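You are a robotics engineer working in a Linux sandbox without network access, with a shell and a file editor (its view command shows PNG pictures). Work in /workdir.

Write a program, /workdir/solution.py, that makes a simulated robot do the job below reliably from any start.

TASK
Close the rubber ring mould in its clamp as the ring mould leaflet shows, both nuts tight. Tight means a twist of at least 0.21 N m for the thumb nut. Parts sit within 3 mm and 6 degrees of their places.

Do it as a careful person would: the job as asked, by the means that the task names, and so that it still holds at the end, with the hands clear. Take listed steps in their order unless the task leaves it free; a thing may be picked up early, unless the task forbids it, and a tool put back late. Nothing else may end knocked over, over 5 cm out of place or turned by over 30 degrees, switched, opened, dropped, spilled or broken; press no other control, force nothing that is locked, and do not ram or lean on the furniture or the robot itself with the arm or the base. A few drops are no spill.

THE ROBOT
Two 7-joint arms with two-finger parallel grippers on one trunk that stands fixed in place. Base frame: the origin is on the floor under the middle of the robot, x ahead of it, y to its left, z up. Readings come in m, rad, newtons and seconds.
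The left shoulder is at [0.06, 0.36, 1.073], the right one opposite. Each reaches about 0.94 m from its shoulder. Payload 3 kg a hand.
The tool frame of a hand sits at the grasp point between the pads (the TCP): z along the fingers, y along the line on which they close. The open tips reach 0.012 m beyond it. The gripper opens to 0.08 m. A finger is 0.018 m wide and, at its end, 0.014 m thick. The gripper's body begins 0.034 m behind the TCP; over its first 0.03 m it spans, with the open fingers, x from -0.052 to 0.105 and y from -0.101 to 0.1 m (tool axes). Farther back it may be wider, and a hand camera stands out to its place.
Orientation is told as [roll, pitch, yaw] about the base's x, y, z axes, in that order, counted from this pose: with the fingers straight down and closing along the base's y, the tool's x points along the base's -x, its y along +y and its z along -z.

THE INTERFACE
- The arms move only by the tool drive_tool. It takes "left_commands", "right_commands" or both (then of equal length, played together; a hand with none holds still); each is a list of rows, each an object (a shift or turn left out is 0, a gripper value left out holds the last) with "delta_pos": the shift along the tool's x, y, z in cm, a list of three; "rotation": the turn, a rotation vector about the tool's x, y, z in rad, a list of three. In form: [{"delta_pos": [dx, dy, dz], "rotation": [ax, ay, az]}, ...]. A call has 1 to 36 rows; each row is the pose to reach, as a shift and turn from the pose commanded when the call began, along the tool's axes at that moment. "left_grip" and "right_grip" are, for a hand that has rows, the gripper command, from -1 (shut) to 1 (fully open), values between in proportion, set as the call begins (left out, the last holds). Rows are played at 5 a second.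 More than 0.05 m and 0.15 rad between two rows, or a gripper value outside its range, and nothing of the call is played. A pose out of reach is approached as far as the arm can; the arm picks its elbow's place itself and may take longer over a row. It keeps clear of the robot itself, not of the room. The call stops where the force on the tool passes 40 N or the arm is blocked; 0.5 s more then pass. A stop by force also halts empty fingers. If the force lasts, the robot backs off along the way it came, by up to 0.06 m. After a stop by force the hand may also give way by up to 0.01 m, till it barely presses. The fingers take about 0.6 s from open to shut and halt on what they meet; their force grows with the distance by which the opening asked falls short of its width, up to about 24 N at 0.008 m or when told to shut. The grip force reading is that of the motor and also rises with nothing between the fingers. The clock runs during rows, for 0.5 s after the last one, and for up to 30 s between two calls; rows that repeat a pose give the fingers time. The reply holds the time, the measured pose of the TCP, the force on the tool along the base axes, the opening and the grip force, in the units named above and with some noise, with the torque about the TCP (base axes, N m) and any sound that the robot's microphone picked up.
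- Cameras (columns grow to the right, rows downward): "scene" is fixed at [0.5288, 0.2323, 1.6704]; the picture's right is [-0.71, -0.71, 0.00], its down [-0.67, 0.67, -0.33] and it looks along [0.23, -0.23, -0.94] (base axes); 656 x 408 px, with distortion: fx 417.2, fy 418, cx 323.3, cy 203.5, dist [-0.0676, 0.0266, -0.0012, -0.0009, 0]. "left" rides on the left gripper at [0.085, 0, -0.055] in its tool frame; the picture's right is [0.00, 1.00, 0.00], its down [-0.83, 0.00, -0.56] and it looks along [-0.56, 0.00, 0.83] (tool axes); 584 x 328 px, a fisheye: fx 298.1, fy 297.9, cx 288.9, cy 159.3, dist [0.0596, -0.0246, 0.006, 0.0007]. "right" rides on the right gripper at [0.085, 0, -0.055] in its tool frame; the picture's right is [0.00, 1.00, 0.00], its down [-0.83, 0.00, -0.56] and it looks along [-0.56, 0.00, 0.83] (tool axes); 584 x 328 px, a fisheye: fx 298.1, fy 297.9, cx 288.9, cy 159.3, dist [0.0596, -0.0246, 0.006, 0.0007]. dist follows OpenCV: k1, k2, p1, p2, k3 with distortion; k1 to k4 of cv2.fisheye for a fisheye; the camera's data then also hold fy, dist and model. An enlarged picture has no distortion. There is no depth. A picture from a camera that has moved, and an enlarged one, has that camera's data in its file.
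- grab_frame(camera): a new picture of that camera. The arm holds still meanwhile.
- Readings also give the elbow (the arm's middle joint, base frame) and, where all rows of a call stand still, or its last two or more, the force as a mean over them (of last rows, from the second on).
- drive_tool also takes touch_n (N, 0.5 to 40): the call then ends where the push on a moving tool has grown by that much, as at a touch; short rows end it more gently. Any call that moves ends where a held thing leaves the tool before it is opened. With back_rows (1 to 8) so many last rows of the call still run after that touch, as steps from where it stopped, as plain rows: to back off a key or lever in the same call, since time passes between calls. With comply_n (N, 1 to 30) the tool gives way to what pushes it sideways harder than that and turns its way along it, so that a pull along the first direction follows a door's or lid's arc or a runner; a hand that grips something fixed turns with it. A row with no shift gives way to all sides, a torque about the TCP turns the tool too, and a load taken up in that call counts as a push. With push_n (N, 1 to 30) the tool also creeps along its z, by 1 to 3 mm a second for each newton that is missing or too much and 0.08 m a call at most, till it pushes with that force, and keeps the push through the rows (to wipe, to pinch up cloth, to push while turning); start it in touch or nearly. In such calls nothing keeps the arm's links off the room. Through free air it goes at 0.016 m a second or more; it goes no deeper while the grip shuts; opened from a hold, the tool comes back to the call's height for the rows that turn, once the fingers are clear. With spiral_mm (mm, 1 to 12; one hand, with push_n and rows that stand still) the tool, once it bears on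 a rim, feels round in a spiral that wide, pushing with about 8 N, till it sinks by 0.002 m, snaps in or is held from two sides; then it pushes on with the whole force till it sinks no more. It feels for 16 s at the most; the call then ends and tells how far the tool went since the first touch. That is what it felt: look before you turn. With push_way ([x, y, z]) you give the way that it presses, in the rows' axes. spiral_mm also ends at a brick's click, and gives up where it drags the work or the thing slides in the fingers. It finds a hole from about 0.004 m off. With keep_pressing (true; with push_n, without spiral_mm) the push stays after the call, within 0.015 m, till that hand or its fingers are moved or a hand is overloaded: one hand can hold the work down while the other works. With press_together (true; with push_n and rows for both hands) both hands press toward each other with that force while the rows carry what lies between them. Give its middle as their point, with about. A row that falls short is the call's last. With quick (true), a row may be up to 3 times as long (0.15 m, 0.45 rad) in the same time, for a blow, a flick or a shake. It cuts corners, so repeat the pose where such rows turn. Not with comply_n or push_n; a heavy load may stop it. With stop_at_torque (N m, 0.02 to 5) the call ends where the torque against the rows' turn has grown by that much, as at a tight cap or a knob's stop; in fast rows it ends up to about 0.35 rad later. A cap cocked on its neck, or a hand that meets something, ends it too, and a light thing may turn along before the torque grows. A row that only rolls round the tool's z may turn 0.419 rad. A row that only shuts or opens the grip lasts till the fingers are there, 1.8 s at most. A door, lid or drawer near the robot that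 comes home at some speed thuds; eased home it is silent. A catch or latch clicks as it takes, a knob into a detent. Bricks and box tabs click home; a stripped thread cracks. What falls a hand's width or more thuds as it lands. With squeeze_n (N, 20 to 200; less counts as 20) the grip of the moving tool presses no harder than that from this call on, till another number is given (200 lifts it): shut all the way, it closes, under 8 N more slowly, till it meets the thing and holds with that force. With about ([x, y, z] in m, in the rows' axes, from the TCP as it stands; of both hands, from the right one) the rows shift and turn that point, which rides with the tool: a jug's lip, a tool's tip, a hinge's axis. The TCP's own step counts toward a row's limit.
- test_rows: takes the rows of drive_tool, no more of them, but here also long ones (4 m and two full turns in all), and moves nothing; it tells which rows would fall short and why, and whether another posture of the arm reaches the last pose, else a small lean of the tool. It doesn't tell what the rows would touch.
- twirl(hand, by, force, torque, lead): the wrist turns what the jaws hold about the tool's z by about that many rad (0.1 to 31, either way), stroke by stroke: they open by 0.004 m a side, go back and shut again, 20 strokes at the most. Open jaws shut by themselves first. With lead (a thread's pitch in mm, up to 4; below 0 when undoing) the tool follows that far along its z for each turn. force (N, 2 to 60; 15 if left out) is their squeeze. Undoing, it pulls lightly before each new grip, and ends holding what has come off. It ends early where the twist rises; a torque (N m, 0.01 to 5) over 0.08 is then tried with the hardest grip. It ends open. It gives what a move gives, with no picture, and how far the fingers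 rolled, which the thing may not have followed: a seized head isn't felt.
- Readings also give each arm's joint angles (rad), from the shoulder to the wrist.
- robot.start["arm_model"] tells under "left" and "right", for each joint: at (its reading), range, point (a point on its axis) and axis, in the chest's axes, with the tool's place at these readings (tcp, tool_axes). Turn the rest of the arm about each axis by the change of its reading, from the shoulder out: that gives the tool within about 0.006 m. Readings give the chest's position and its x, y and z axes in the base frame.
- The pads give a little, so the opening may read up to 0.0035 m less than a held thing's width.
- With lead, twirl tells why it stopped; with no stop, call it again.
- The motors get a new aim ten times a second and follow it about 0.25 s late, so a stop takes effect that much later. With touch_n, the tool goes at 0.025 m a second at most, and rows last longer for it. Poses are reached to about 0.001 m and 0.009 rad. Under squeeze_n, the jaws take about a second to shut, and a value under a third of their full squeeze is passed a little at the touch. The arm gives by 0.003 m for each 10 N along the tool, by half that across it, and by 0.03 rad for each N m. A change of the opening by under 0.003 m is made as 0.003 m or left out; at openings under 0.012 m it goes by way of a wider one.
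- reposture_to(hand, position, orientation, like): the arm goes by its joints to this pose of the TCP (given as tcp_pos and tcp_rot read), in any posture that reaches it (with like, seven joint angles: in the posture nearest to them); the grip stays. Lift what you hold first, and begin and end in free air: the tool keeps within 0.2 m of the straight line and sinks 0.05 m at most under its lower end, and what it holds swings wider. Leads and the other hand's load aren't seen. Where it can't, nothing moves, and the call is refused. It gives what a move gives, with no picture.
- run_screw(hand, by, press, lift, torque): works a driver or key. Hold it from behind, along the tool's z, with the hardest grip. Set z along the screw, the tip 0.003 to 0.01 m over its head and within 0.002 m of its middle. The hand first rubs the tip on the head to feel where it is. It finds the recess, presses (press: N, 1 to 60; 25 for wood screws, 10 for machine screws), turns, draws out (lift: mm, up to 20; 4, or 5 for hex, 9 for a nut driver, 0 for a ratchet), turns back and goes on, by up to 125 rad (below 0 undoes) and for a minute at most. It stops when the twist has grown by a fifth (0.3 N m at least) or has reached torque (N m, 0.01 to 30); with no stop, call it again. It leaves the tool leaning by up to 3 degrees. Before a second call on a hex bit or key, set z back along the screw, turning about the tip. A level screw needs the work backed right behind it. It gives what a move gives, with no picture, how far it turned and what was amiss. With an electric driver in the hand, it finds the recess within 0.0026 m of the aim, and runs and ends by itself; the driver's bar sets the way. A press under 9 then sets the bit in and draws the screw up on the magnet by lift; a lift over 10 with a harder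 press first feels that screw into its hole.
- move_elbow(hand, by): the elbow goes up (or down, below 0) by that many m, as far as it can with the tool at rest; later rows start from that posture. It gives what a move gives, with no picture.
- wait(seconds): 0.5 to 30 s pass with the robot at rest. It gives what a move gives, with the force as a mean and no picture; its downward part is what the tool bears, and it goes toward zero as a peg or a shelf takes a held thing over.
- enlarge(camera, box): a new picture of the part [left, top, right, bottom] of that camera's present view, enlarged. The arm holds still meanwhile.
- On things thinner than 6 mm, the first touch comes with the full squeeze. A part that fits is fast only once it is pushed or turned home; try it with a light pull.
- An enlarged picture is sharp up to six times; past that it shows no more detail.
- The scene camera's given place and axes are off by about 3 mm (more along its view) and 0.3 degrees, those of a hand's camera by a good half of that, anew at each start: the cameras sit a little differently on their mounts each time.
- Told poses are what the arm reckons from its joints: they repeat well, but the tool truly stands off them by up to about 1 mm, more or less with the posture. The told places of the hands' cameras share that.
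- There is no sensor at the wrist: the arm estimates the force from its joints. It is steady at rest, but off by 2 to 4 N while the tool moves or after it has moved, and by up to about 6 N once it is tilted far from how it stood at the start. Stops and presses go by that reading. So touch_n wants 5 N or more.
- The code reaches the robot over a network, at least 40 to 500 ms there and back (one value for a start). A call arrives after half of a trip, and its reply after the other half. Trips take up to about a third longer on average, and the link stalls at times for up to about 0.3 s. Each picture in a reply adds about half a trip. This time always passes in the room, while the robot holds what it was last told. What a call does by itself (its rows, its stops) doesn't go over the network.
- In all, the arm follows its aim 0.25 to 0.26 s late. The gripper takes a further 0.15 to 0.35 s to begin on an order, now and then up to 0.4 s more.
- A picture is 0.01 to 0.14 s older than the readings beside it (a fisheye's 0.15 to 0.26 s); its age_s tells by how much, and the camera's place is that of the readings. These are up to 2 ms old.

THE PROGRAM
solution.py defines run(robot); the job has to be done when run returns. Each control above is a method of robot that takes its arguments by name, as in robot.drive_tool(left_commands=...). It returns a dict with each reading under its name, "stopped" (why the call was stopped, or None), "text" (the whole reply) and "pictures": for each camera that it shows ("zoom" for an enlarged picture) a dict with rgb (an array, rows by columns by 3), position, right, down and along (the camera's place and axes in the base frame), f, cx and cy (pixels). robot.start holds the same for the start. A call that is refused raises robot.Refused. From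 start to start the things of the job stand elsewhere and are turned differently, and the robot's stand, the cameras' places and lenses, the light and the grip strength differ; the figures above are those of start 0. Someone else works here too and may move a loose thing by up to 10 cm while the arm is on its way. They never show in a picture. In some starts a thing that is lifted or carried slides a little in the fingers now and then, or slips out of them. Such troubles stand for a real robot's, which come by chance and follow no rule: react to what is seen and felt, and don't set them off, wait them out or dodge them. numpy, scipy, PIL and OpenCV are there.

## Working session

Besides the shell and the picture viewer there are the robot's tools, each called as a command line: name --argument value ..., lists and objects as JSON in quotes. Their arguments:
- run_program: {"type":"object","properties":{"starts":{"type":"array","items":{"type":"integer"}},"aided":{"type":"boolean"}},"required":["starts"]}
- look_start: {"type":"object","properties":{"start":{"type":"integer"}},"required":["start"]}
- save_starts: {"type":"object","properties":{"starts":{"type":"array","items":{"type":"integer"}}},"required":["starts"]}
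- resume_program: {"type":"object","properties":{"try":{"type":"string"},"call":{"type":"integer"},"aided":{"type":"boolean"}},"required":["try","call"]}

Start 0 reads:
time: 0.0
left_tcp_pos: [0.4919, 0.1623, 1.049]
left_tcp_rot: [0.0, 0.0, 0.0]
left_contact_force: [0.0, 0.0, 0.0]
left_moment: [0.0, 0.0, 0.0]
left_gripper_width: 0.0799
left_grip_force: 0.0
left_joint angles: [0.316, -0.192, 0.11, 2.344, 0.024, 0.988, 0.41]
left_elbow: [0.077, 0.3451, 1.399]
right_tcp_pos: [0.5118, -0.1964, 1.0024]
right_tcp_rot: [0.0, -0.002, 0.0]
right_contact_force: [0.0, 0.0, 0.0]
right_moment: [0.0, 0.0, 0.0]
right_gripper_width: 0.0799
right_grip_force: 0.2
right_joint angles: [0.253, -0.112, 0.094, 2.389, 0.012, 0.862, 0.339]
right_elbow: [0.103, -0.341, 1.396]
chest position: [0.0001, 0.0001, 1.0729]
chest axes: [[1.0, -0.0002, 0.0], [0.0002, 1.0, 0.0], [0.0, 0.0, 1.0]]
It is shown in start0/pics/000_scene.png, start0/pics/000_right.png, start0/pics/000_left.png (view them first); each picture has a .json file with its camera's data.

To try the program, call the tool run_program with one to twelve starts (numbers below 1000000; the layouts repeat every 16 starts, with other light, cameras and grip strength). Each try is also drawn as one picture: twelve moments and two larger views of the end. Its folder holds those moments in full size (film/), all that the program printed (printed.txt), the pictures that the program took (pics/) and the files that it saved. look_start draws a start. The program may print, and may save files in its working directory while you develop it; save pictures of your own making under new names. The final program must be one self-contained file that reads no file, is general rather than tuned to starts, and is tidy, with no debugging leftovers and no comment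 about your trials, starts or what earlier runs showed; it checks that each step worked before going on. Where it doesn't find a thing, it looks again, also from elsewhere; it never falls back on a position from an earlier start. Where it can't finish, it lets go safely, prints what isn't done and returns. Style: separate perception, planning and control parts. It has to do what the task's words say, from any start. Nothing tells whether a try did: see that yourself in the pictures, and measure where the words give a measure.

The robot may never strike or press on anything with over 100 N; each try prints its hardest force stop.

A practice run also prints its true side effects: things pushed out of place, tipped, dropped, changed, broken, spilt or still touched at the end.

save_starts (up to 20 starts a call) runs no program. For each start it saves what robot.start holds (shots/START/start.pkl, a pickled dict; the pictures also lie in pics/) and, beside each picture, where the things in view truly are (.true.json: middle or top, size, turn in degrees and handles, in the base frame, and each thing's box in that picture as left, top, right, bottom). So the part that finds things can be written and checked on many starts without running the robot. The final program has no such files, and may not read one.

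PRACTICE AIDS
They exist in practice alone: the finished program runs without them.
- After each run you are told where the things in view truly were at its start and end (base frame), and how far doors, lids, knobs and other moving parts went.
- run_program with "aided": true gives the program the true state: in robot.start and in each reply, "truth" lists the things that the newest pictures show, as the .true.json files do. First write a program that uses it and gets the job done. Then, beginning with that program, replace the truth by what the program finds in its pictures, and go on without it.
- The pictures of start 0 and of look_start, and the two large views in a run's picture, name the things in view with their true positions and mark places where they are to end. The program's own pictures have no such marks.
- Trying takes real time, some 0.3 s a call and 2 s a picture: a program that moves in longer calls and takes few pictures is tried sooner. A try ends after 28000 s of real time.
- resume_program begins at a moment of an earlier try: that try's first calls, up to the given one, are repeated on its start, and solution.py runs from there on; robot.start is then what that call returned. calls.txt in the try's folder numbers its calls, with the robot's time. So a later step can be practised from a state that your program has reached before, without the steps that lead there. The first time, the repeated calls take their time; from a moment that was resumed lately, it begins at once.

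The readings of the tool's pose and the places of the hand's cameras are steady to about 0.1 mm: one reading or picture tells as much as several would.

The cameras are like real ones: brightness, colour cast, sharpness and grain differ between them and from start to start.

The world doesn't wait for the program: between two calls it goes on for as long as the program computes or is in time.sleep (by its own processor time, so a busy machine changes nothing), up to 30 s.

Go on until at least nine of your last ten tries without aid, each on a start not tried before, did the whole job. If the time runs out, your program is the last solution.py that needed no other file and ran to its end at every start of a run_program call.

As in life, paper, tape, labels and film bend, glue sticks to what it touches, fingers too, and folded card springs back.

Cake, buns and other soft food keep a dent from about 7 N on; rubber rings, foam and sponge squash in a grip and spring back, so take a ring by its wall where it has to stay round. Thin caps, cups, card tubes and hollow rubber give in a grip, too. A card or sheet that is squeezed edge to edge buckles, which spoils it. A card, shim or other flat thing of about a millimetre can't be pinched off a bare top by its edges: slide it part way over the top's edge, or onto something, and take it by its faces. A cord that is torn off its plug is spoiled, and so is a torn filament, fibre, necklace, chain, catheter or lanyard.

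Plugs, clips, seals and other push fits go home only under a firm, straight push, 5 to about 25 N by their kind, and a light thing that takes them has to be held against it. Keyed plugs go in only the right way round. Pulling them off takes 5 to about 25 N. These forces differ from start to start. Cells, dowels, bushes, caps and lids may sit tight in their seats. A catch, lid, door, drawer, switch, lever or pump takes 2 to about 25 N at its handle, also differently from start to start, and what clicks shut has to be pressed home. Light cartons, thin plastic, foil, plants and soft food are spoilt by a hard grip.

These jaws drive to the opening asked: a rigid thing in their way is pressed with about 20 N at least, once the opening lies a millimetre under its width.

```bash
cd /workdir; ls -laR . | head -50; cat start0/pics/*.json
```

```text
.:
total 16
drwxr-xr-x  4 agent agent 4096 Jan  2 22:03 .
drwxr-xr-x 22 root  root  4096 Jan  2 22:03 ..
drwxr-xr-x  2 agent agent 4096 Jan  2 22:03 pics
drwxr-xr-x  3 agent agent 4096 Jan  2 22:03 start0

./pics:
total 8
drwxr-xr-x 2 agent agent 4096 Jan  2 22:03 .
drwxr-xr-x 4 agent agent 4096 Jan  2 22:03 ..

./start0:
total 12
drwxr-xr-x 3 agent agent 4096 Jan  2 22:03 .
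drwxr-xr-x 4 agent agent 4096 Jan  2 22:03 ..
drwxr-xr-x 2 agent agent 4096 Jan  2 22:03 pics

./start0/pics:
total 1004
drwxr-xr-x 2 agent agent   4096 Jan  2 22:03 .
drwxr-xr-x 3 agent agent   4096 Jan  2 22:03 ..
-rw-r--r-- 1 agent agent    271 Jan  1  1970 000_left.json
-rw-r--r-- 1 agent agent 258780 Jan  1  1970 000_left.png
-rw-r--r-- 1 agent agent    269 Jan  1  1970 000_right.json
-rw-r--r-- 1 agent agent 310029 Jan  1  1970 000_right.png
-rw-r--r-- 1 agent agent    279 Jan  1  1970 000_scene.json
-rw-r--r-- 1 agent agent 431662 Jan  1  1970 000_scene.png
{"position": [0.4063, 0.1628, 1.1041], "right": [-0.0007, 1.0, 0.0011], "down": [0.8269, -0.0001, 0.5623], "along": [0.5623, 0.0013, -0.8269], "f": 298.1, "cx": 288.9, "cy": 159.3, "fy": 297.9, "dist": [0.0596, -0.0246, 0.006, 0.0007], "model": "fisheye", "age_s": 0.244}{"position": [0.4268, -0.1967, 1.0586], "right": [-0.0016, 1.0, 0.0004], "down": [0.8265, 0.0011, 0.563], "along": [0.563, 0.0011, -0.8265], "f": 298.1, "cx": 288.9, "cy": 159.3, "fy": 297.9, "dist": [0.0596, -0.0246, 0.006, 0.0007], "model": "fisheye", "age_s": 0.219}{"position": [0.5288, 0.2323, 1.6704], "right": [-0.7058, -0.7084, 0.0], "down": [-0.6691, 0.6666, -0.3286], "along": [0.2328, -0.2319, -0.9445], "f": 417.2, "cx": 323.3, "cy": 203.5, "fy": 418.0, "dist": [-0.0676, 0.0266, -0.0012, -0.0009, 0], "model": "radial", "age_s": 0.051}
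```

View /workdir/start0/pics/000_scene.png

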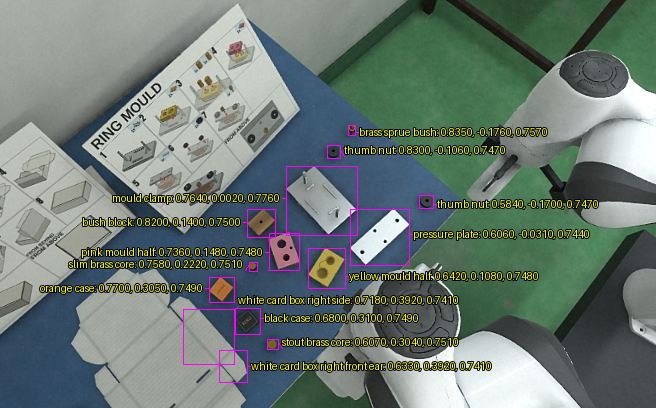

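View /workdir/start0/pics/000_right.png

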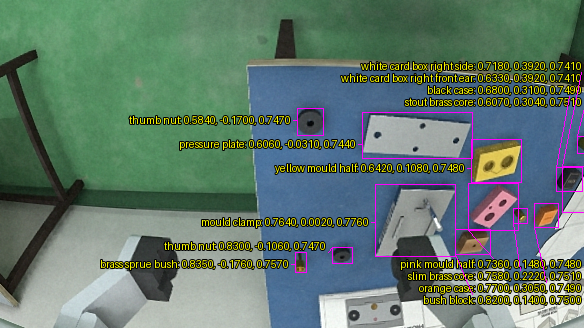

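View /workdir/start0/pics/000_left.png

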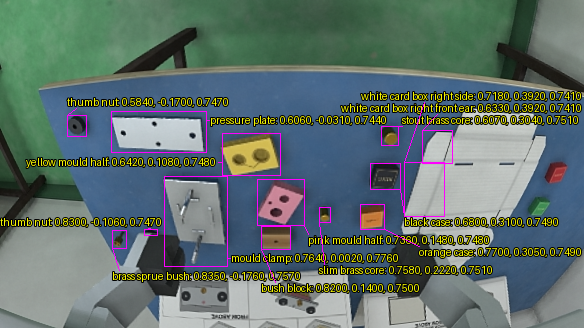

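```bash
cd /workdir; cat > solution.py <<'E'
import numpy as np, pickle
from PIL import Image
def run(robot):
    s=robot.start
    print({k:(v if k not in('pictures',) else list(v)) for k,v in s.items()})
    for i,b in enumerate([[70,0,310,190],[85,100,195,180],[140,60,250,140],[190,10,300,90],[200,80,310,160],[140,110,250,190],[230,150,450,300],[280,160,390,240],[230,200,350,290]]):
        r=robot.enlarge(camera='scene',box=b)
        print(r['text'])
        print({k:(v if k!='rgb' else v.shape) for k,v in r['pictures']['zoom'].items()})
E
nproc; free -g; python3 -c "import cv2,scipy,numpy,sys;print(cv2.__version__,scipy.__version__,numpy.__version__,sys.version)"; pip list 2>/dev/null
```

```text
2
               total        used        free      shared  buff/cache   available
Mem:               3           0           3           0           0           3
Swap:              0           0           0
4.12.0 1.16.1 2.3.5 3.13.15 (main, Aug  5 2026, 12:25:43) [GCC 15.3.0]
```

run_program --starts '[0]' --aided true

```text
start 0: the program ran to its end; ended at 2 s after 9 calls; force stops 0; side effects: none; picture: runs/001_start0/film.png
truly, at the start (base frame, m): mould clamp middle [0.764, 0.002, 0.776], turned -3.0 degrees; yellow mould half middle [0.642, 0.108, 0.748], turned 103.0 degrees; pink mould half middle [0.736, 0.148, 0.748], turned -25.0 degrees; pressure plate middle [0.606, -0.031, 0.744], turned -93.0 degrees; slim brass core middle [0.758, 0.222, 0.751], turned -47.0 degrees; stout brass core middle [0.607, 0.304, 0.751], turned -114.0 degrees; brass sprue bush middle [0.835, -0.176, 0.757], turned 112.0 degrees; thumb nut middle [0.83, -0.106, 0.747], turned -139.0 degrees; thumb nut middle [0.584, -0.17, 0.747], turned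 -52.0 degrees; black case middle [0.68, 0.31, 0.749], turned -94.0 degrees; white card box right front ear middle [0.633, 0.392, 0.741], turned to -0.0 degrees (shut 90.0, open 0.0); orange case middle [0.77, 0.305, 0.749], turned -82.0 degrees; bush block middle [0.82, 0.14, 0.75], turned -90.0 degrees; white card box right side middle [0.718, 0.392, 0.741], turned to 0.0 degrees (shut 90.0, open 0.0)
truly, at the end (base frame, m): mould clamp middle [0.764, 0.002, 0.776], turned -3.0 degrees; yellow mould half middle [0.642, 0.108, 0.748], turned 103.0 degrees; pink mould half middle [0.736, 0.148, 0.748], turned -25.0 degrees; pressure plate middle [0.606, -0.031, 0.744], turned -93.0 degrees; slim brass core middle [0.758, 0.222, 0.751], turned -47.0 degrees; stout brass core middle [0.607, 0.304, 0.751], turned -114.0 degrees; brass sprue bush middle [0.835, -0.176, 0.757], turned 112.0 degrees; thumb nut middle [0.83, -0.106, 0.747], turned -139.0 degrees; thumb nut middle [0.584, -0.17, 0.747], turned -52.0 degrees; black case middle [0.68, 0.31, 0.749], turned -94.0 degrees; white card box right front ear middle [0.633, 0.392, 0.741], turned to -0.0 degrees (shut 90.0, open 0.0); orange case middle [0.77, 0.305, 0.749], turned -82.0 degrees; bush block middle [0.82, 0.14, 0.75], turned -90.0 degrees; white card box right side middle [0.718, 0.392, 0.741], turned to 0.0 degrees (shut 90.0, open 0.0)
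truly, parts that move: white card box right front ear turns from 90 (shut) to 0 (open) degrees: -0 at the start, -0 to -0 on the way, -0 at the end; white card box right side turns from 90 (shut) to 0 (open) degrees: 0 at the start, 0 to 0 on the way, 0 at the end
'f': 878.1, 'cx': 616.5, 'cy': 440.0, 'age_s': 0.028, 'rgb': (412, 656, 3)}
5.03 times; it has an f, cx and cy of its own
{'position': array([0.5288, 0.2323, 1.6704]), 'right': array([-0.7058, -0.7084,  0.    ]), 'down': array([-0.6691,  0.6666, -0.3286]), 'along': array([ 0.2328, -0.2319, -0.9445]), 'f': 2099.4, 'cx': 1264.6, 'cy': 529.8, 'age_s': 0.055, 'rgb': (412, 656, 3)}
5.02 times; it has an f, cx and cy of its own
{'position': array([0.5288, 0.2323, 1.6704]), 'right': array([-0.7058, -0.7084,  0.    ]), 'down': array([-0.6691,  0.6666, -0.3286]), 'along': array([ 0.2328, -0.2319, -0.9445]), 'f': 2092.9, 'cx': 979.8, 'cy': 730.1, 'age_s': 0.029, 'rgb': (412, 656, 3)}
4.98 times; it has an f, cx and cy of its own
{'position': array([0.5288, 0.2323, 1.6704]), 'right': array([-0.7058, -0.7084,  0.    ]), 'down': array([-0.6691,  0.6666, -0.3286]), 'along': array([ 0.2328, -0.2319, -0.9445]), 'f': 2077.7, 'cx': 723.5, 'cy': 978.0, 'age_s': 0.033, 'rgb': (412, 656, 3)}
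5.08 times; it has an f, cx and cy of its own
{'position': array([0.5288, 0.2323, 1.6704]), 'right': array([-0.7058, -0.7084,  0.    ]), 'down': array([-0.6691,  0.6666, -0.3286]), 'along': array([ 0.2328, -0.2319, -0.9445]), 'f': 2119.4, 'cx': 677.8, 'cy': 632.1, 'age_s': 0.051, 'rgb': (412, 656, 3)}
5.08 times; it has an f, cx and cy of its own
{'position': array([0.5288, 0.2323, 1.6704]), 'right': array([-0.7058, -0.7084,  0.    ]), 'down': array([-0.6691,  0.6666, -0.3286]), 'along': array([ 0.2328, -0.2319, -0.9445]), 'f': 2119.4, 'cx': 986.3, 'cy': 480.1, 'age_s': 0.035, 'rgb': (412, 656, 3)}
2.72 times; it has an f, cx and cy of its own
{'position': array([0.5288, 0.2323, 1.6704]), 'right': array([-0.7058, -0.7084,  0.    ]), 'down': array([-0.6691,  0.6666, -0.3286]), 'along': array([ 0.2328, -0.2319, -0.9445]), 'f': 1135.8, 'cx': 281.4, 'cy': 146.3, 'age_s': 0.052, 'rgb': (412, 656, 3)}
5.14 times; it has an f, cx and cy of its own
{'position': array([0.5288, 0.2323, 1.6704]), 'right': array([-0.7058, -0.7084,  0.    ]), 'down': array([-0.6691,  0.6666, -0.3286]), 'along': array([ 0.2328, -0.2319, -0.9445]), 'f': 2144.3, 'cx': 267.3, 'cy': 223.5, 'age_s': 0.036, 'rgb': (412, 656, 3)}
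4.55 times; it has an f, cx and cy of its own
{'position': array([0.5288, 0.2323, 1.6704]), 'right': array([-0.7058, -0.7084,  0.    ]), 'down': array([-0.6691,  0.6666, -0.3286]), 'along': array([ 0.2328, -0.2319, -0.9445]), 'f': 1899.0, 'cx': 480.4, 'cy': 15.8, 'age_s': 0.053, 'rgb': (412, 656, 3)}
```

save_starts --starts '[0,1,2,3,4,5,6,7,8,9,10,11,12,13,14,15]'

```text
shots/0: start.pkl, pics/000_scene.true.json, pics/000_right.true.json, pics/000_left.true.json
shots/1: start.pkl, pics/000_scene.true.json, pics/000_right.true.json, pics/000_left.true.json
shots/2: start.pkl, pics/000_scene.true.json, pics/000_right.true.json, pics/000_left.true.json
shots/3: start.pkl, pics/000_scene.true.json, pics/000_right.true.json, pics/000_left.true.json
shots/4: start.pkl, pics/000_scene.true.json, pics/000_right.true.json, pics/000_left.true.json
shots/5: start.pkl, pics/000_scene.true.json, pics/000_right.true.json, pics/000_left.true.json
shots/6: start.pkl, pics/000_scene.true.json, pics/000_right.true.json, pics/000_left.true.json
shots/7: start.pkl, pics/000_scene.true.json, pics/000_right.true.json, pics/000_left.true.json
shots/8: start.pkl, pics/000_scene.true.json, pics/000_right.true.json, pics/000_left.true.json
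shots/9: start.pkl, pics/000_scene.true.json, pics/000_right.true.json, pics/000_left.true.json
shots/10: start.pkl, pics/000_scene.true.json, pics/000_right.true.json, pics/000_left.true.json
shots/11: start.pkl, pics/000_scene.true.json, pics/000_right.true.json, pics/000_left.true.json
shots/12: start.pkl, pics/000_scene.true.json, pics/000_right.true.json, pics/000_left.true.json
shots/13: start.pkl, pics/000_scene.true.json, pics/000_right.true.json, pics/000_left.true.json
shots/14: start.pkl, pics/000_scene.true.json, pics/000_right.true.json, pics/000_left.true.json
shots/15: start.pkl, pics/000_scene.true.json, pics/000_right.true.json, pics/000_left.true.json
```

```bash
cd /workdir; ls -R runs/001_start0 shots/0; head -c 9000 runs/001_start0/printed.txt; cat shots/0/pics/000_left.true.json
```

```text
runs/001_start0:
calls.txt
film
film.png
pics
printed.txt
solution.py

runs/001_start0/film:
00_0s.png
01_0s.png
02_0s.png
03_0s.png
04_0s.png
05_0s.png
06_2s.png
07_2s.png
08_2s.png
09_2s.png
10_2s.png
11_2s.png

runs/001_start0/pics:
000_left.json
000_left.png
000_right.json
000_right.png
000_scene.json
000_scene.png
001_zoom.json
001_zoom.png
002_zoom.json
002_zoom.png
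003_zoom.json
003_zoom.png
004_zoom.json
004_zoom.png
005_zoom.json
005_zoom.png
006_zoom.json
006_zoom.png
007_zoom.json
007_zoom.png
008_zoom.json
008_zoom.png
009_zoom.json
009_zoom.png

shots/0:
pics
start.pkl

shots/0/pics:
000_left.json
000_left.png
000_left.true.json
000_right.json
000_right.png
000_right.true.json
000_scene.json
000_scene.png
000_scene.true.json
{'stopped': None, 'text': 'time: 0.0\nleft_tcp_pos: [0.4919, 0.1623, 1.049]\nleft_tcp_rot: [0.0, 0.0, 0.0]\nleft_contact_force: [0.0, 0.0, 0.0]\nleft_moment: [0.0, 0.0, 0.0]\nleft_gripper_width: 0.0799\nleft_grip_force: 0.0\nleft_joint angles: [0.316, -0.192, 0.11, 2.344, 0.024, 0.988, 0.41]\nleft_elbow: [0.077, 0.3451, 1.399]\nright_tcp_pos: [0.5118, -0.1964, 1.0024]\nright_tcp_rot: [0.0, -0.002, 0.0]\nright_contact_force: [0.0, 0.0, 0.0]\nright_moment: [0.0, 0.0, 0.0]\nright_gripper_width: 0.0799\nright_grip_force: 0.2\nright_joint angles: [0.253, -0.112, 0.094, 2.389, 0.012, 0.862, 0.339]\nright_elbow: [0.103, -0.341, 1.396]\nchest position: [0.0001, 0.0001, 1.0729]\nchest axes: [[1.0, -0.0002, 0.0], [0.0002, 1.0, 0.0], [0.0, 0.0, 1.0]]', 'time': 0.0, 'left_tcp_pos': [0.4919, 0.1623, 1.049], 'left_tcp_rot': [0.0, 0.0, 0.0], 'left_contact_force': [0.0, 0.0, 0.0], 'left_moment': [0.0, 0.0, 0.0], 'left_gripper_width': 0.0799, 'left_grip_force': 0.0, 'left_joint angles': [0.316, -0.192, 0.11, 2.344, 0.024, 0.988, 0.41], 'left_elbow': [0.077, 0.3451, 1.399], 'right_tcp_pos': [0.5118, -0.1964, 1.0024], 'right_tcp_rot': [0.0, -0.002, 0.0], 'right_contact_force': [0.0, 0.0, 0.0], 'right_moment': [0.0, 0.0, 0.0], 'right_gripper_width': 0.0799, 'right_grip_force': 0.2, 'right_joint angles': [0.253, -0.112, 0.094, 2.389, 0.012, 0.862, 0.339], 'right_elbow': [0.103, -0.341, 1.396], 'chest position': [0.0001, 0.0001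, 1.0729], 'chest axes': [[1.0, -0.0002, 0.0], [0.0002, 1.0, 0.0], [0.0, 0.0, 1.0]], 'truth': [{'name': 'mould clamp', 'centre': [0.764, 0.002, 0.776], 'size': [0.15, 0.09, 0.072], 'yaw': -3.0, 'tilt': 0, 'foot_top_z': [0.74, 0.812]}, {'name': 'yellow mould half', 'centre': [0.642, 0.108, 0.748], 'size': [0.072, 0.05, 0.016], 'yaw': 103.0, 'tilt': 0, 'foot_top_z': [0.74, 0.756]}, {'name': 'pink mould half', 'centre': [0.736, 0.148, 0.748], 'size': [0.072, 0.05, 0.016], 'yaw': -25.0, 'tilt': 0, 'foot_top_z': [0.74, 0.756]}, {'name': 'pressure plate', 'centre': [0.606, -0.031, 0.744], 'size': [0.14, 0.052, 0.008], 'yaw': -93.0, 'tilt': 0, 'foot_top_z': [0.74, 0.748]}, {'name': 'slim brass core', 'centre': [0.758, 0.222, 0.751], 'size': [0.015, 0.015, 0.023], 'yaw': -47.0, 'tilt': 0, 'foot_top_z': [0.74, 0.763]}, {'name': 'stout brass core', 'centre': [0.607, 0.304, 0.751], 'size': [0.02, 0.02, 0.023], 'yaw': -114.0, 'tilt': 0, 'foot_top_z': [0.74, 0.763]}, {'name': 'brass sprue bush', 'centre': [0.835, -0.176, 0.757], 'size': [0.016, 0.016, 0.034], 'yaw': 112.0, 'tilt': 0, 'foot_top_z': [0.74, 0.774]}, {'name': 'thumb nut', 'centre': [0.83, -0.106, 0.747], 'size': [0.03, 0.03, 0.015], 'yaw': -139.0, 'tilt': 0, 'foot_top_z': [0.74, 0.755]}, {'name': 'thumb nut', 'centre': [0.584, -0.17, 0.747], 'size': [0.03, 0.03, 0.015], 'yaw': -52.0, 'tilt': 0, 'foot_top_z': [0.74, 0.755]}, {'name': 'black case', 'centre': [0.68, 0.31, 0.749], 'size': [0.038, 0.038, 0.018], 'yaw': -94.0, 'tilt': 0, 'foot_top_z': [0.74, 0.758]}, {'name': 'white card box right front ear', 'centre': [0.633, 0.392, 0.741], 'handles': [[0.612, 0.396, 0.741]], 'moves': 'turns', 'axis': [0.0, 1.0, 0.0], 'pivot': [0.66, 0.391, 0.741], 'now': -0.0, 'shut_open': [90.0, 0.0]}, {'name': 'orange case', 'centre': [0.77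, 0.305, 0.749], 'size': [0.038, 0.038, 0.018], 'yaw': -82.0, 'tilt': 0, 'foot_top_z': [0.74, 0.758]}, {'name': 'bush block', 'centre': [0.82, 0.14, 0.75], 'size': [0.05, 0.04, 0.02], 'yaw': -90.0, 'tilt': 0, 'foot_top_z': [0.74, 0.76]}, {'name': 'white card box right side', 'centre': [0.718, 0.392, 0.741], 'moves': 'turns', 'axis': [-1.0, 0.0, 0.0], 'pivot': [0.718, 0.413, 0.741], 'now': 0.0, 'shut_open': [90.0, 0.0]}], 'pictures': ['scene', 'right', 'left'], 'arm_model': {'left': {'at': [0.31625, -0.19146, 0.10926, 2.34468, 0.02478, 0.98733, 0.40945], 'range': [[-2.86234, 2.86234], [-1.72788, 1.72788], [-2.86234, 2.86234], [0.10472, 3.03687], [-2.86234, 2.86234], [-0.57596, 3.12414], [-3.64774, 2.07694]], 'point': [[0.06, 0.36, 0.0], [0.06, 0.36, 0.0], [0.0029, 0.3787, 0.3102], [0.0766, 0.3451, 0.3258], [0.4114, 0.1975, 0.1831], [0.4114, 0.1975, 0.1831], [0.4921, 0.1624, 0.0761]], 'axis': [[0.0, 0.0, -1.0], [0.3109, 0.9504, 0.0], [0.1808, -0.0592, -0.9817], [0.4108, 0.9115, 0.0207], [-0.7655, 0.3325, 0.551], [0.3984, 0.9172, 0.0], [0.0, 0.0, 1.0]], 'slides': [False, False, False, False, False, False, False], 'tcp': [0.4921, 0.1624, -0.0239], 'tool_axes': [[-1.0, 0.0003, 0.0], [0.0003, 1.0, 0.0], [0.0, 0.0, -1.0]]}, 'right': {'at': [0.25255, -0.11153, 0.09477, 2.38936, 0.01274, 0.86254, 0.33807], 'range': [[-2.86234, 2.86234], [-1.72788, 1.72788], [-2.86234, 2.86234], [0.10472, 3.03687], [-2.86234, 2.86234], [-0.57596, 3.12414], [-3.64774, 2.07694]], 'point': [[0.06, -0.36, 0.0], [0.06, -0.36, 0.0], [0.026, -0.3688, 0.314], [0.1031, -0.3408, 0.3232], [0.4286, -0.2253, 0.1362], [0.4286, -0.2253, 0.1362], [0.5117, -0.1962, 0.0293]], 'axis': [[0.0, 0.0, 1.0], [-0.2498, 0.9683, 0.0], [-0.1077, -0.0278, 0.9938], [-0.3397, 0.9405, -0.0105], [0.717, 0.2517, -0.65], [-0.332, 0.9433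, -0.0009], [0.0009, -0.0006, -1.0]], 'slides': [False, False, False, False, False, False, False], 'tcp': [0.5118, -0.1962, -0.0707], 'tool_axes': [[-1.0, -0.0003, -0.0009], [-0.0003, 1.0, -0.0006], [0.0009, -0.0006, -1.0]]}}}
2.10 times; it has an f, cx and cy of its own
{'position': array([0.5288, 0.2323, 1.6704]), 'right': array([-0.7058, -0.7084,  0.    ]), 'down': array([-0.6691,  0.6666, -0.3286]), 'along': array([ 0.2328, -0.2319, -0.9445]), 'f': 878.1, 'cx': 616.5, 'cy': 440.0, 'age_s': 0.028, 'rgb': (412, 656, 3)}
5.03 times; it has an f, cx and cy of its own
{'position': array([0.5288, 0.2323, 1.6704]), 'right': array([-0.7058, -0.7084,  0.    ]), 'down': array([-0.6691,  0.6666, -0.3286]), 'along': array([ 0.2328, -0.2319, -0.9445]), 'f': 2099.4, 'cx': 1264.6, 'cy': 529.8, 'age_s': 0.055, 'rgb': (412, 656, 3)}
5.02 times; it has an f, cx and cy of its own
{'position': array([0.5288, 0.2323, 1.6704]), 'right': array([-0.7058, -0.7084,  0.    ]), 'down': array([-0.6691,  0.6666, -0.3286]), 'along': array([ 0.2328, -0.2319, -0.9445]), 'f': 2092.9, 'cx': 979.8, 'cy': 730.1, 'age_s': 0.029, 'rgb': (412, 656, 3)}
4.98 times; it has an f, cx and cy of its own
{'position': array([0.5288, 0.2323, 1.6704]), 'right': array([-0.7058, -0.7084,  0.    ]), 'down': array([-0.6691,  0.6666, -0.3286]), 'along': array([ 0.2328, -0.2319, -0.9445]), 'f': 2077.7, 'cx': 723.5, 'cy': 978.0, 'age_s': 0.033, 'rgb': (412, 656, 3)}
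5.08 times; it has an f, cx and cy of its own
{'position': array([0.5288, 0.2323, 1.6704]), 'right': array([-0.7058, -0.7084,  0.    ]), 'down': array([-0.6691,  0.6666, -0.3286]), 'along': array([ 0.2328, -0.2319, -0.9445]), 'f': 2119.4, 'cx': 677.8, 'cy': 632.1, 'age_s': 0.051, 'rgb': (412, 656, 3)}
5.08 times; it has an f, cx and cy of its own
{'position': array([0.5288, 0.2323, 1.6704]), 'right': array([-0.7058, -0.7084,  0.    ]), 'down': array([-0.6691,  0.6666, -0.3286]), 'along': array([ 0.2328, -0.2319, -0.9445]), 'f': 2119.4, 'cx': 986.3, 'cy': 480.1, 'age_s': 0.035, 'rgb': (412, 656, 3)}
2.72 times; it has an f, cx and cy of its own
{'position': array([0.5288, 0.2323, 1.6704]), 'right': array([-0.7058, -0.7084,  0.    ]), 'down': array([-0.6691,  0.6666, -0.3286]), 'along': array([ 0.2328, -0.2319, -0.9445]), 'f': 1135.8, 'cx': 281.4, 'cy': 146.3, 'age_s': 0.052, 'rgb': (412, 656, 3)}
5.14 times; it has an f, cx and cy of its own
{'position': array([0.5288, 0.2323, 1.6704]), 'right': array([-0.7058, -0.7084,  0.    ]), 'down': array([-0.6691,  0.6666, -0.3286]), 'along': array([ 0.2328, -0.2319, -0.9445]), 'f': 2144.3, 'cx': 267.3, 'cy': 223.5, 'age_s': 0.036, 'rgb': (412, 656, 3)}
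4.55 times; it has an f, cx and cy of its own
{'position': array([0.5288, 0.2323, 1.6704]), 'right': array([-0.7058, -0.7084,  0.    ]), 'down': array([-0.6691,  0.6666, -0.3286]), 'along': array([ 0.2328, -0.2319, -0.9445]), 'f': 1899.0, 'cx': 480.4, 'cy': 15.8, 'age_s': 0.053, 'rgb': (412, 656, 3)}
{"time_s": 0.0, "things": [{"name": "mould clamp", "centre": [0.764, 0.002, 0.776], "size": [0.15, 0.09, 0.072], "yaw": -3.0, "tilt": 0, "foot_top_z": [0.74, 0.812], "box": [164, 176, 227, 266]}, {"name": "yellow mould half", "centre": [0.642, 0.108, 0.748], "size": [0.072, 0.05, 0.016], "yaw": 103.0, "tilt": 0, "foot_top_z": [0.74, 0.756], "box": [222, 133, 280, 175]}, {"name": "pink mould half", "centre": [0.736, 0.148, 0.748], "size": [0.072, 0.05, 0.016], "yaw": -25.0, "tilt": 0, "foot_top_z": [0.74, 0.756], "box": [257, 179, 304, 225]}, {"name": "pressure plate", "centre": [0.606, -0.031, 0.744], "size": [0.14, 0.052, 0.008], "yaw": -93.0, "tilt": 0, "foot_top_z": [0.74, 0.748], "box": [111, 111, 206, 152]}, {"name": "slim brass core", "centre": [0.758, 0.222, 0.751], "size": [0.015, 0.015, 0.023], "yaw": -47.0, "tilt": 0, "foot_top_z": [0.74, 0.763], "box": [319, 207, 330, 222]}, {"name": "stout brass core", "centre": [0.607, 0.304, 0.751], "size": [0.02, 0.02, 0.023], "yaw": -114.0, "tilt": 0, "foot_top_z": [0.74, 0.763], "box": [381, 126, 398, 145]}, {"name": "brass sprue bush", "centre": [0.835, -0.176, 0.757], "size": [0.016, 0.016, 0.034], "yaw": 112.0, "tilt": 0, "foot_top_z": [0.74, 0.774], "box": [112, 230, 126, 248]}, {"name": "thumb nut", "centre": [0.83, -0.106, 0.747], "size": [0.03, 0.03, 0.015], "yaw": -139.0, "tilt": 0, "foot_top_z": [0.74, 0.755], "box": [144, 229, 157, 235]}, {"name": "thumb nut", "centre": [0.584, -0.17, 0.747], "size": [0.03, 0.03, 0.015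], "yaw": -52.0, "tilt": 0, "foot_top_z": [0.74, 0.755], "box": [67, 115, 86, 136]}, {"name": "black case", "centre": [0.68, 0.31, 0.749], "size": [0.038, 0.038, 0.018], "yaw": -94.0, "tilt": 0, "foot_top_z": [0.74, 0.758], "box": [370, 163, 400, 189]}, {"name": "white card box right front ear", "centre": [0.633, 0.392, 0.741], "handles": [[0.612, 0.396, 0.741]], "moves": "turns", "axis": [0.0, 1.0, 0.0], "pivot": [0.66, 0.391, 0.741], "now": -0.0, "shut_open": [90.0, 0.0], "box": [422, 130, 452, 163]}, {"name": "orange case", "centre": [0.77, 0.305, 0.749], "size": [0.038, 0.038, 0.018], "yaw": -82.0, "tilt": 0, "foot_top_z": [0.74, 0.758], "box": [360, 204, 384, 229]}, {"name": "bush block", "centre": [0.82, 0.14, 0.75], "size": [0.05, 0.04, 0.02], "yaw": -90.0, "tilt": 0, "foot_top_z": [0.74, 0.76], "box": [261, 226, 290, 249]}, {"name": "white card box right side", "centre": [0.718, 0.392, 0.741], "moves": "turns", "axis": [-1.0, 0.0, 0.0], "pivot": [0.718, 0.413, 0.741], "now": 0.0, "shut_open": [90.0, 0.0], "box": [404, 162, 444, 216]}]}
```

View /workdir/runs/001_start0/pics/001_zoom.png

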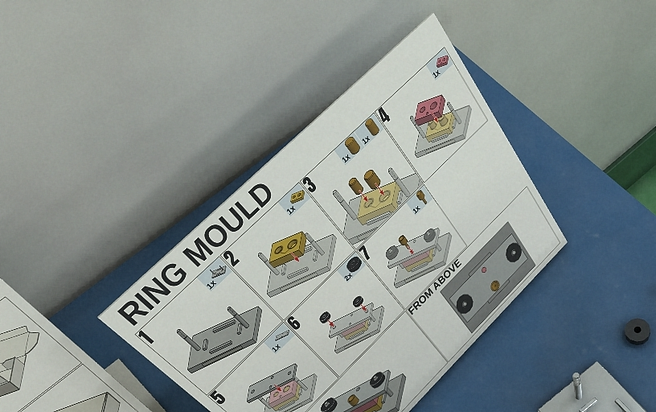

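```bash
cd /workdir; mkdir -p v; cat > mont.py <<'E'
import sys
from PIL import Image
def mont(files,out,cols=2,scale=1):
    ims=[Image.open(f).convert('RGB') if isinstance(f,str) else Image.fromarray(f) for f in files]
    w=max(i.width for i in ims);h=max(i.height for i in ims)
    rows=(len(ims)+cols-1)//cols
    M=Image.new('RGB',(w*cols,h*rows))
    for k,i in enumerate(ims): M.paste(i,((k%cols)*w,(k//cols)*h))
    if scale!=1: M=M.resize((int(M.width*scale),int(M.height*scale)),Image.LANCZOS)
    M.save(out)
if __name__=='__main__':
    mont(sys.argv[4:],sys.argv[1],int(sys.argv[2]),float(sys.argv[3]))
E
python3 mont.py v/a.png 2 1.2 runs/001_start0/pics/00[2-5]_zoom.png;python3 mont.py v/b.png 2 1.2 runs/001_start0/pics/00[6-9]_zoom.png
```

```text
(no output)
```

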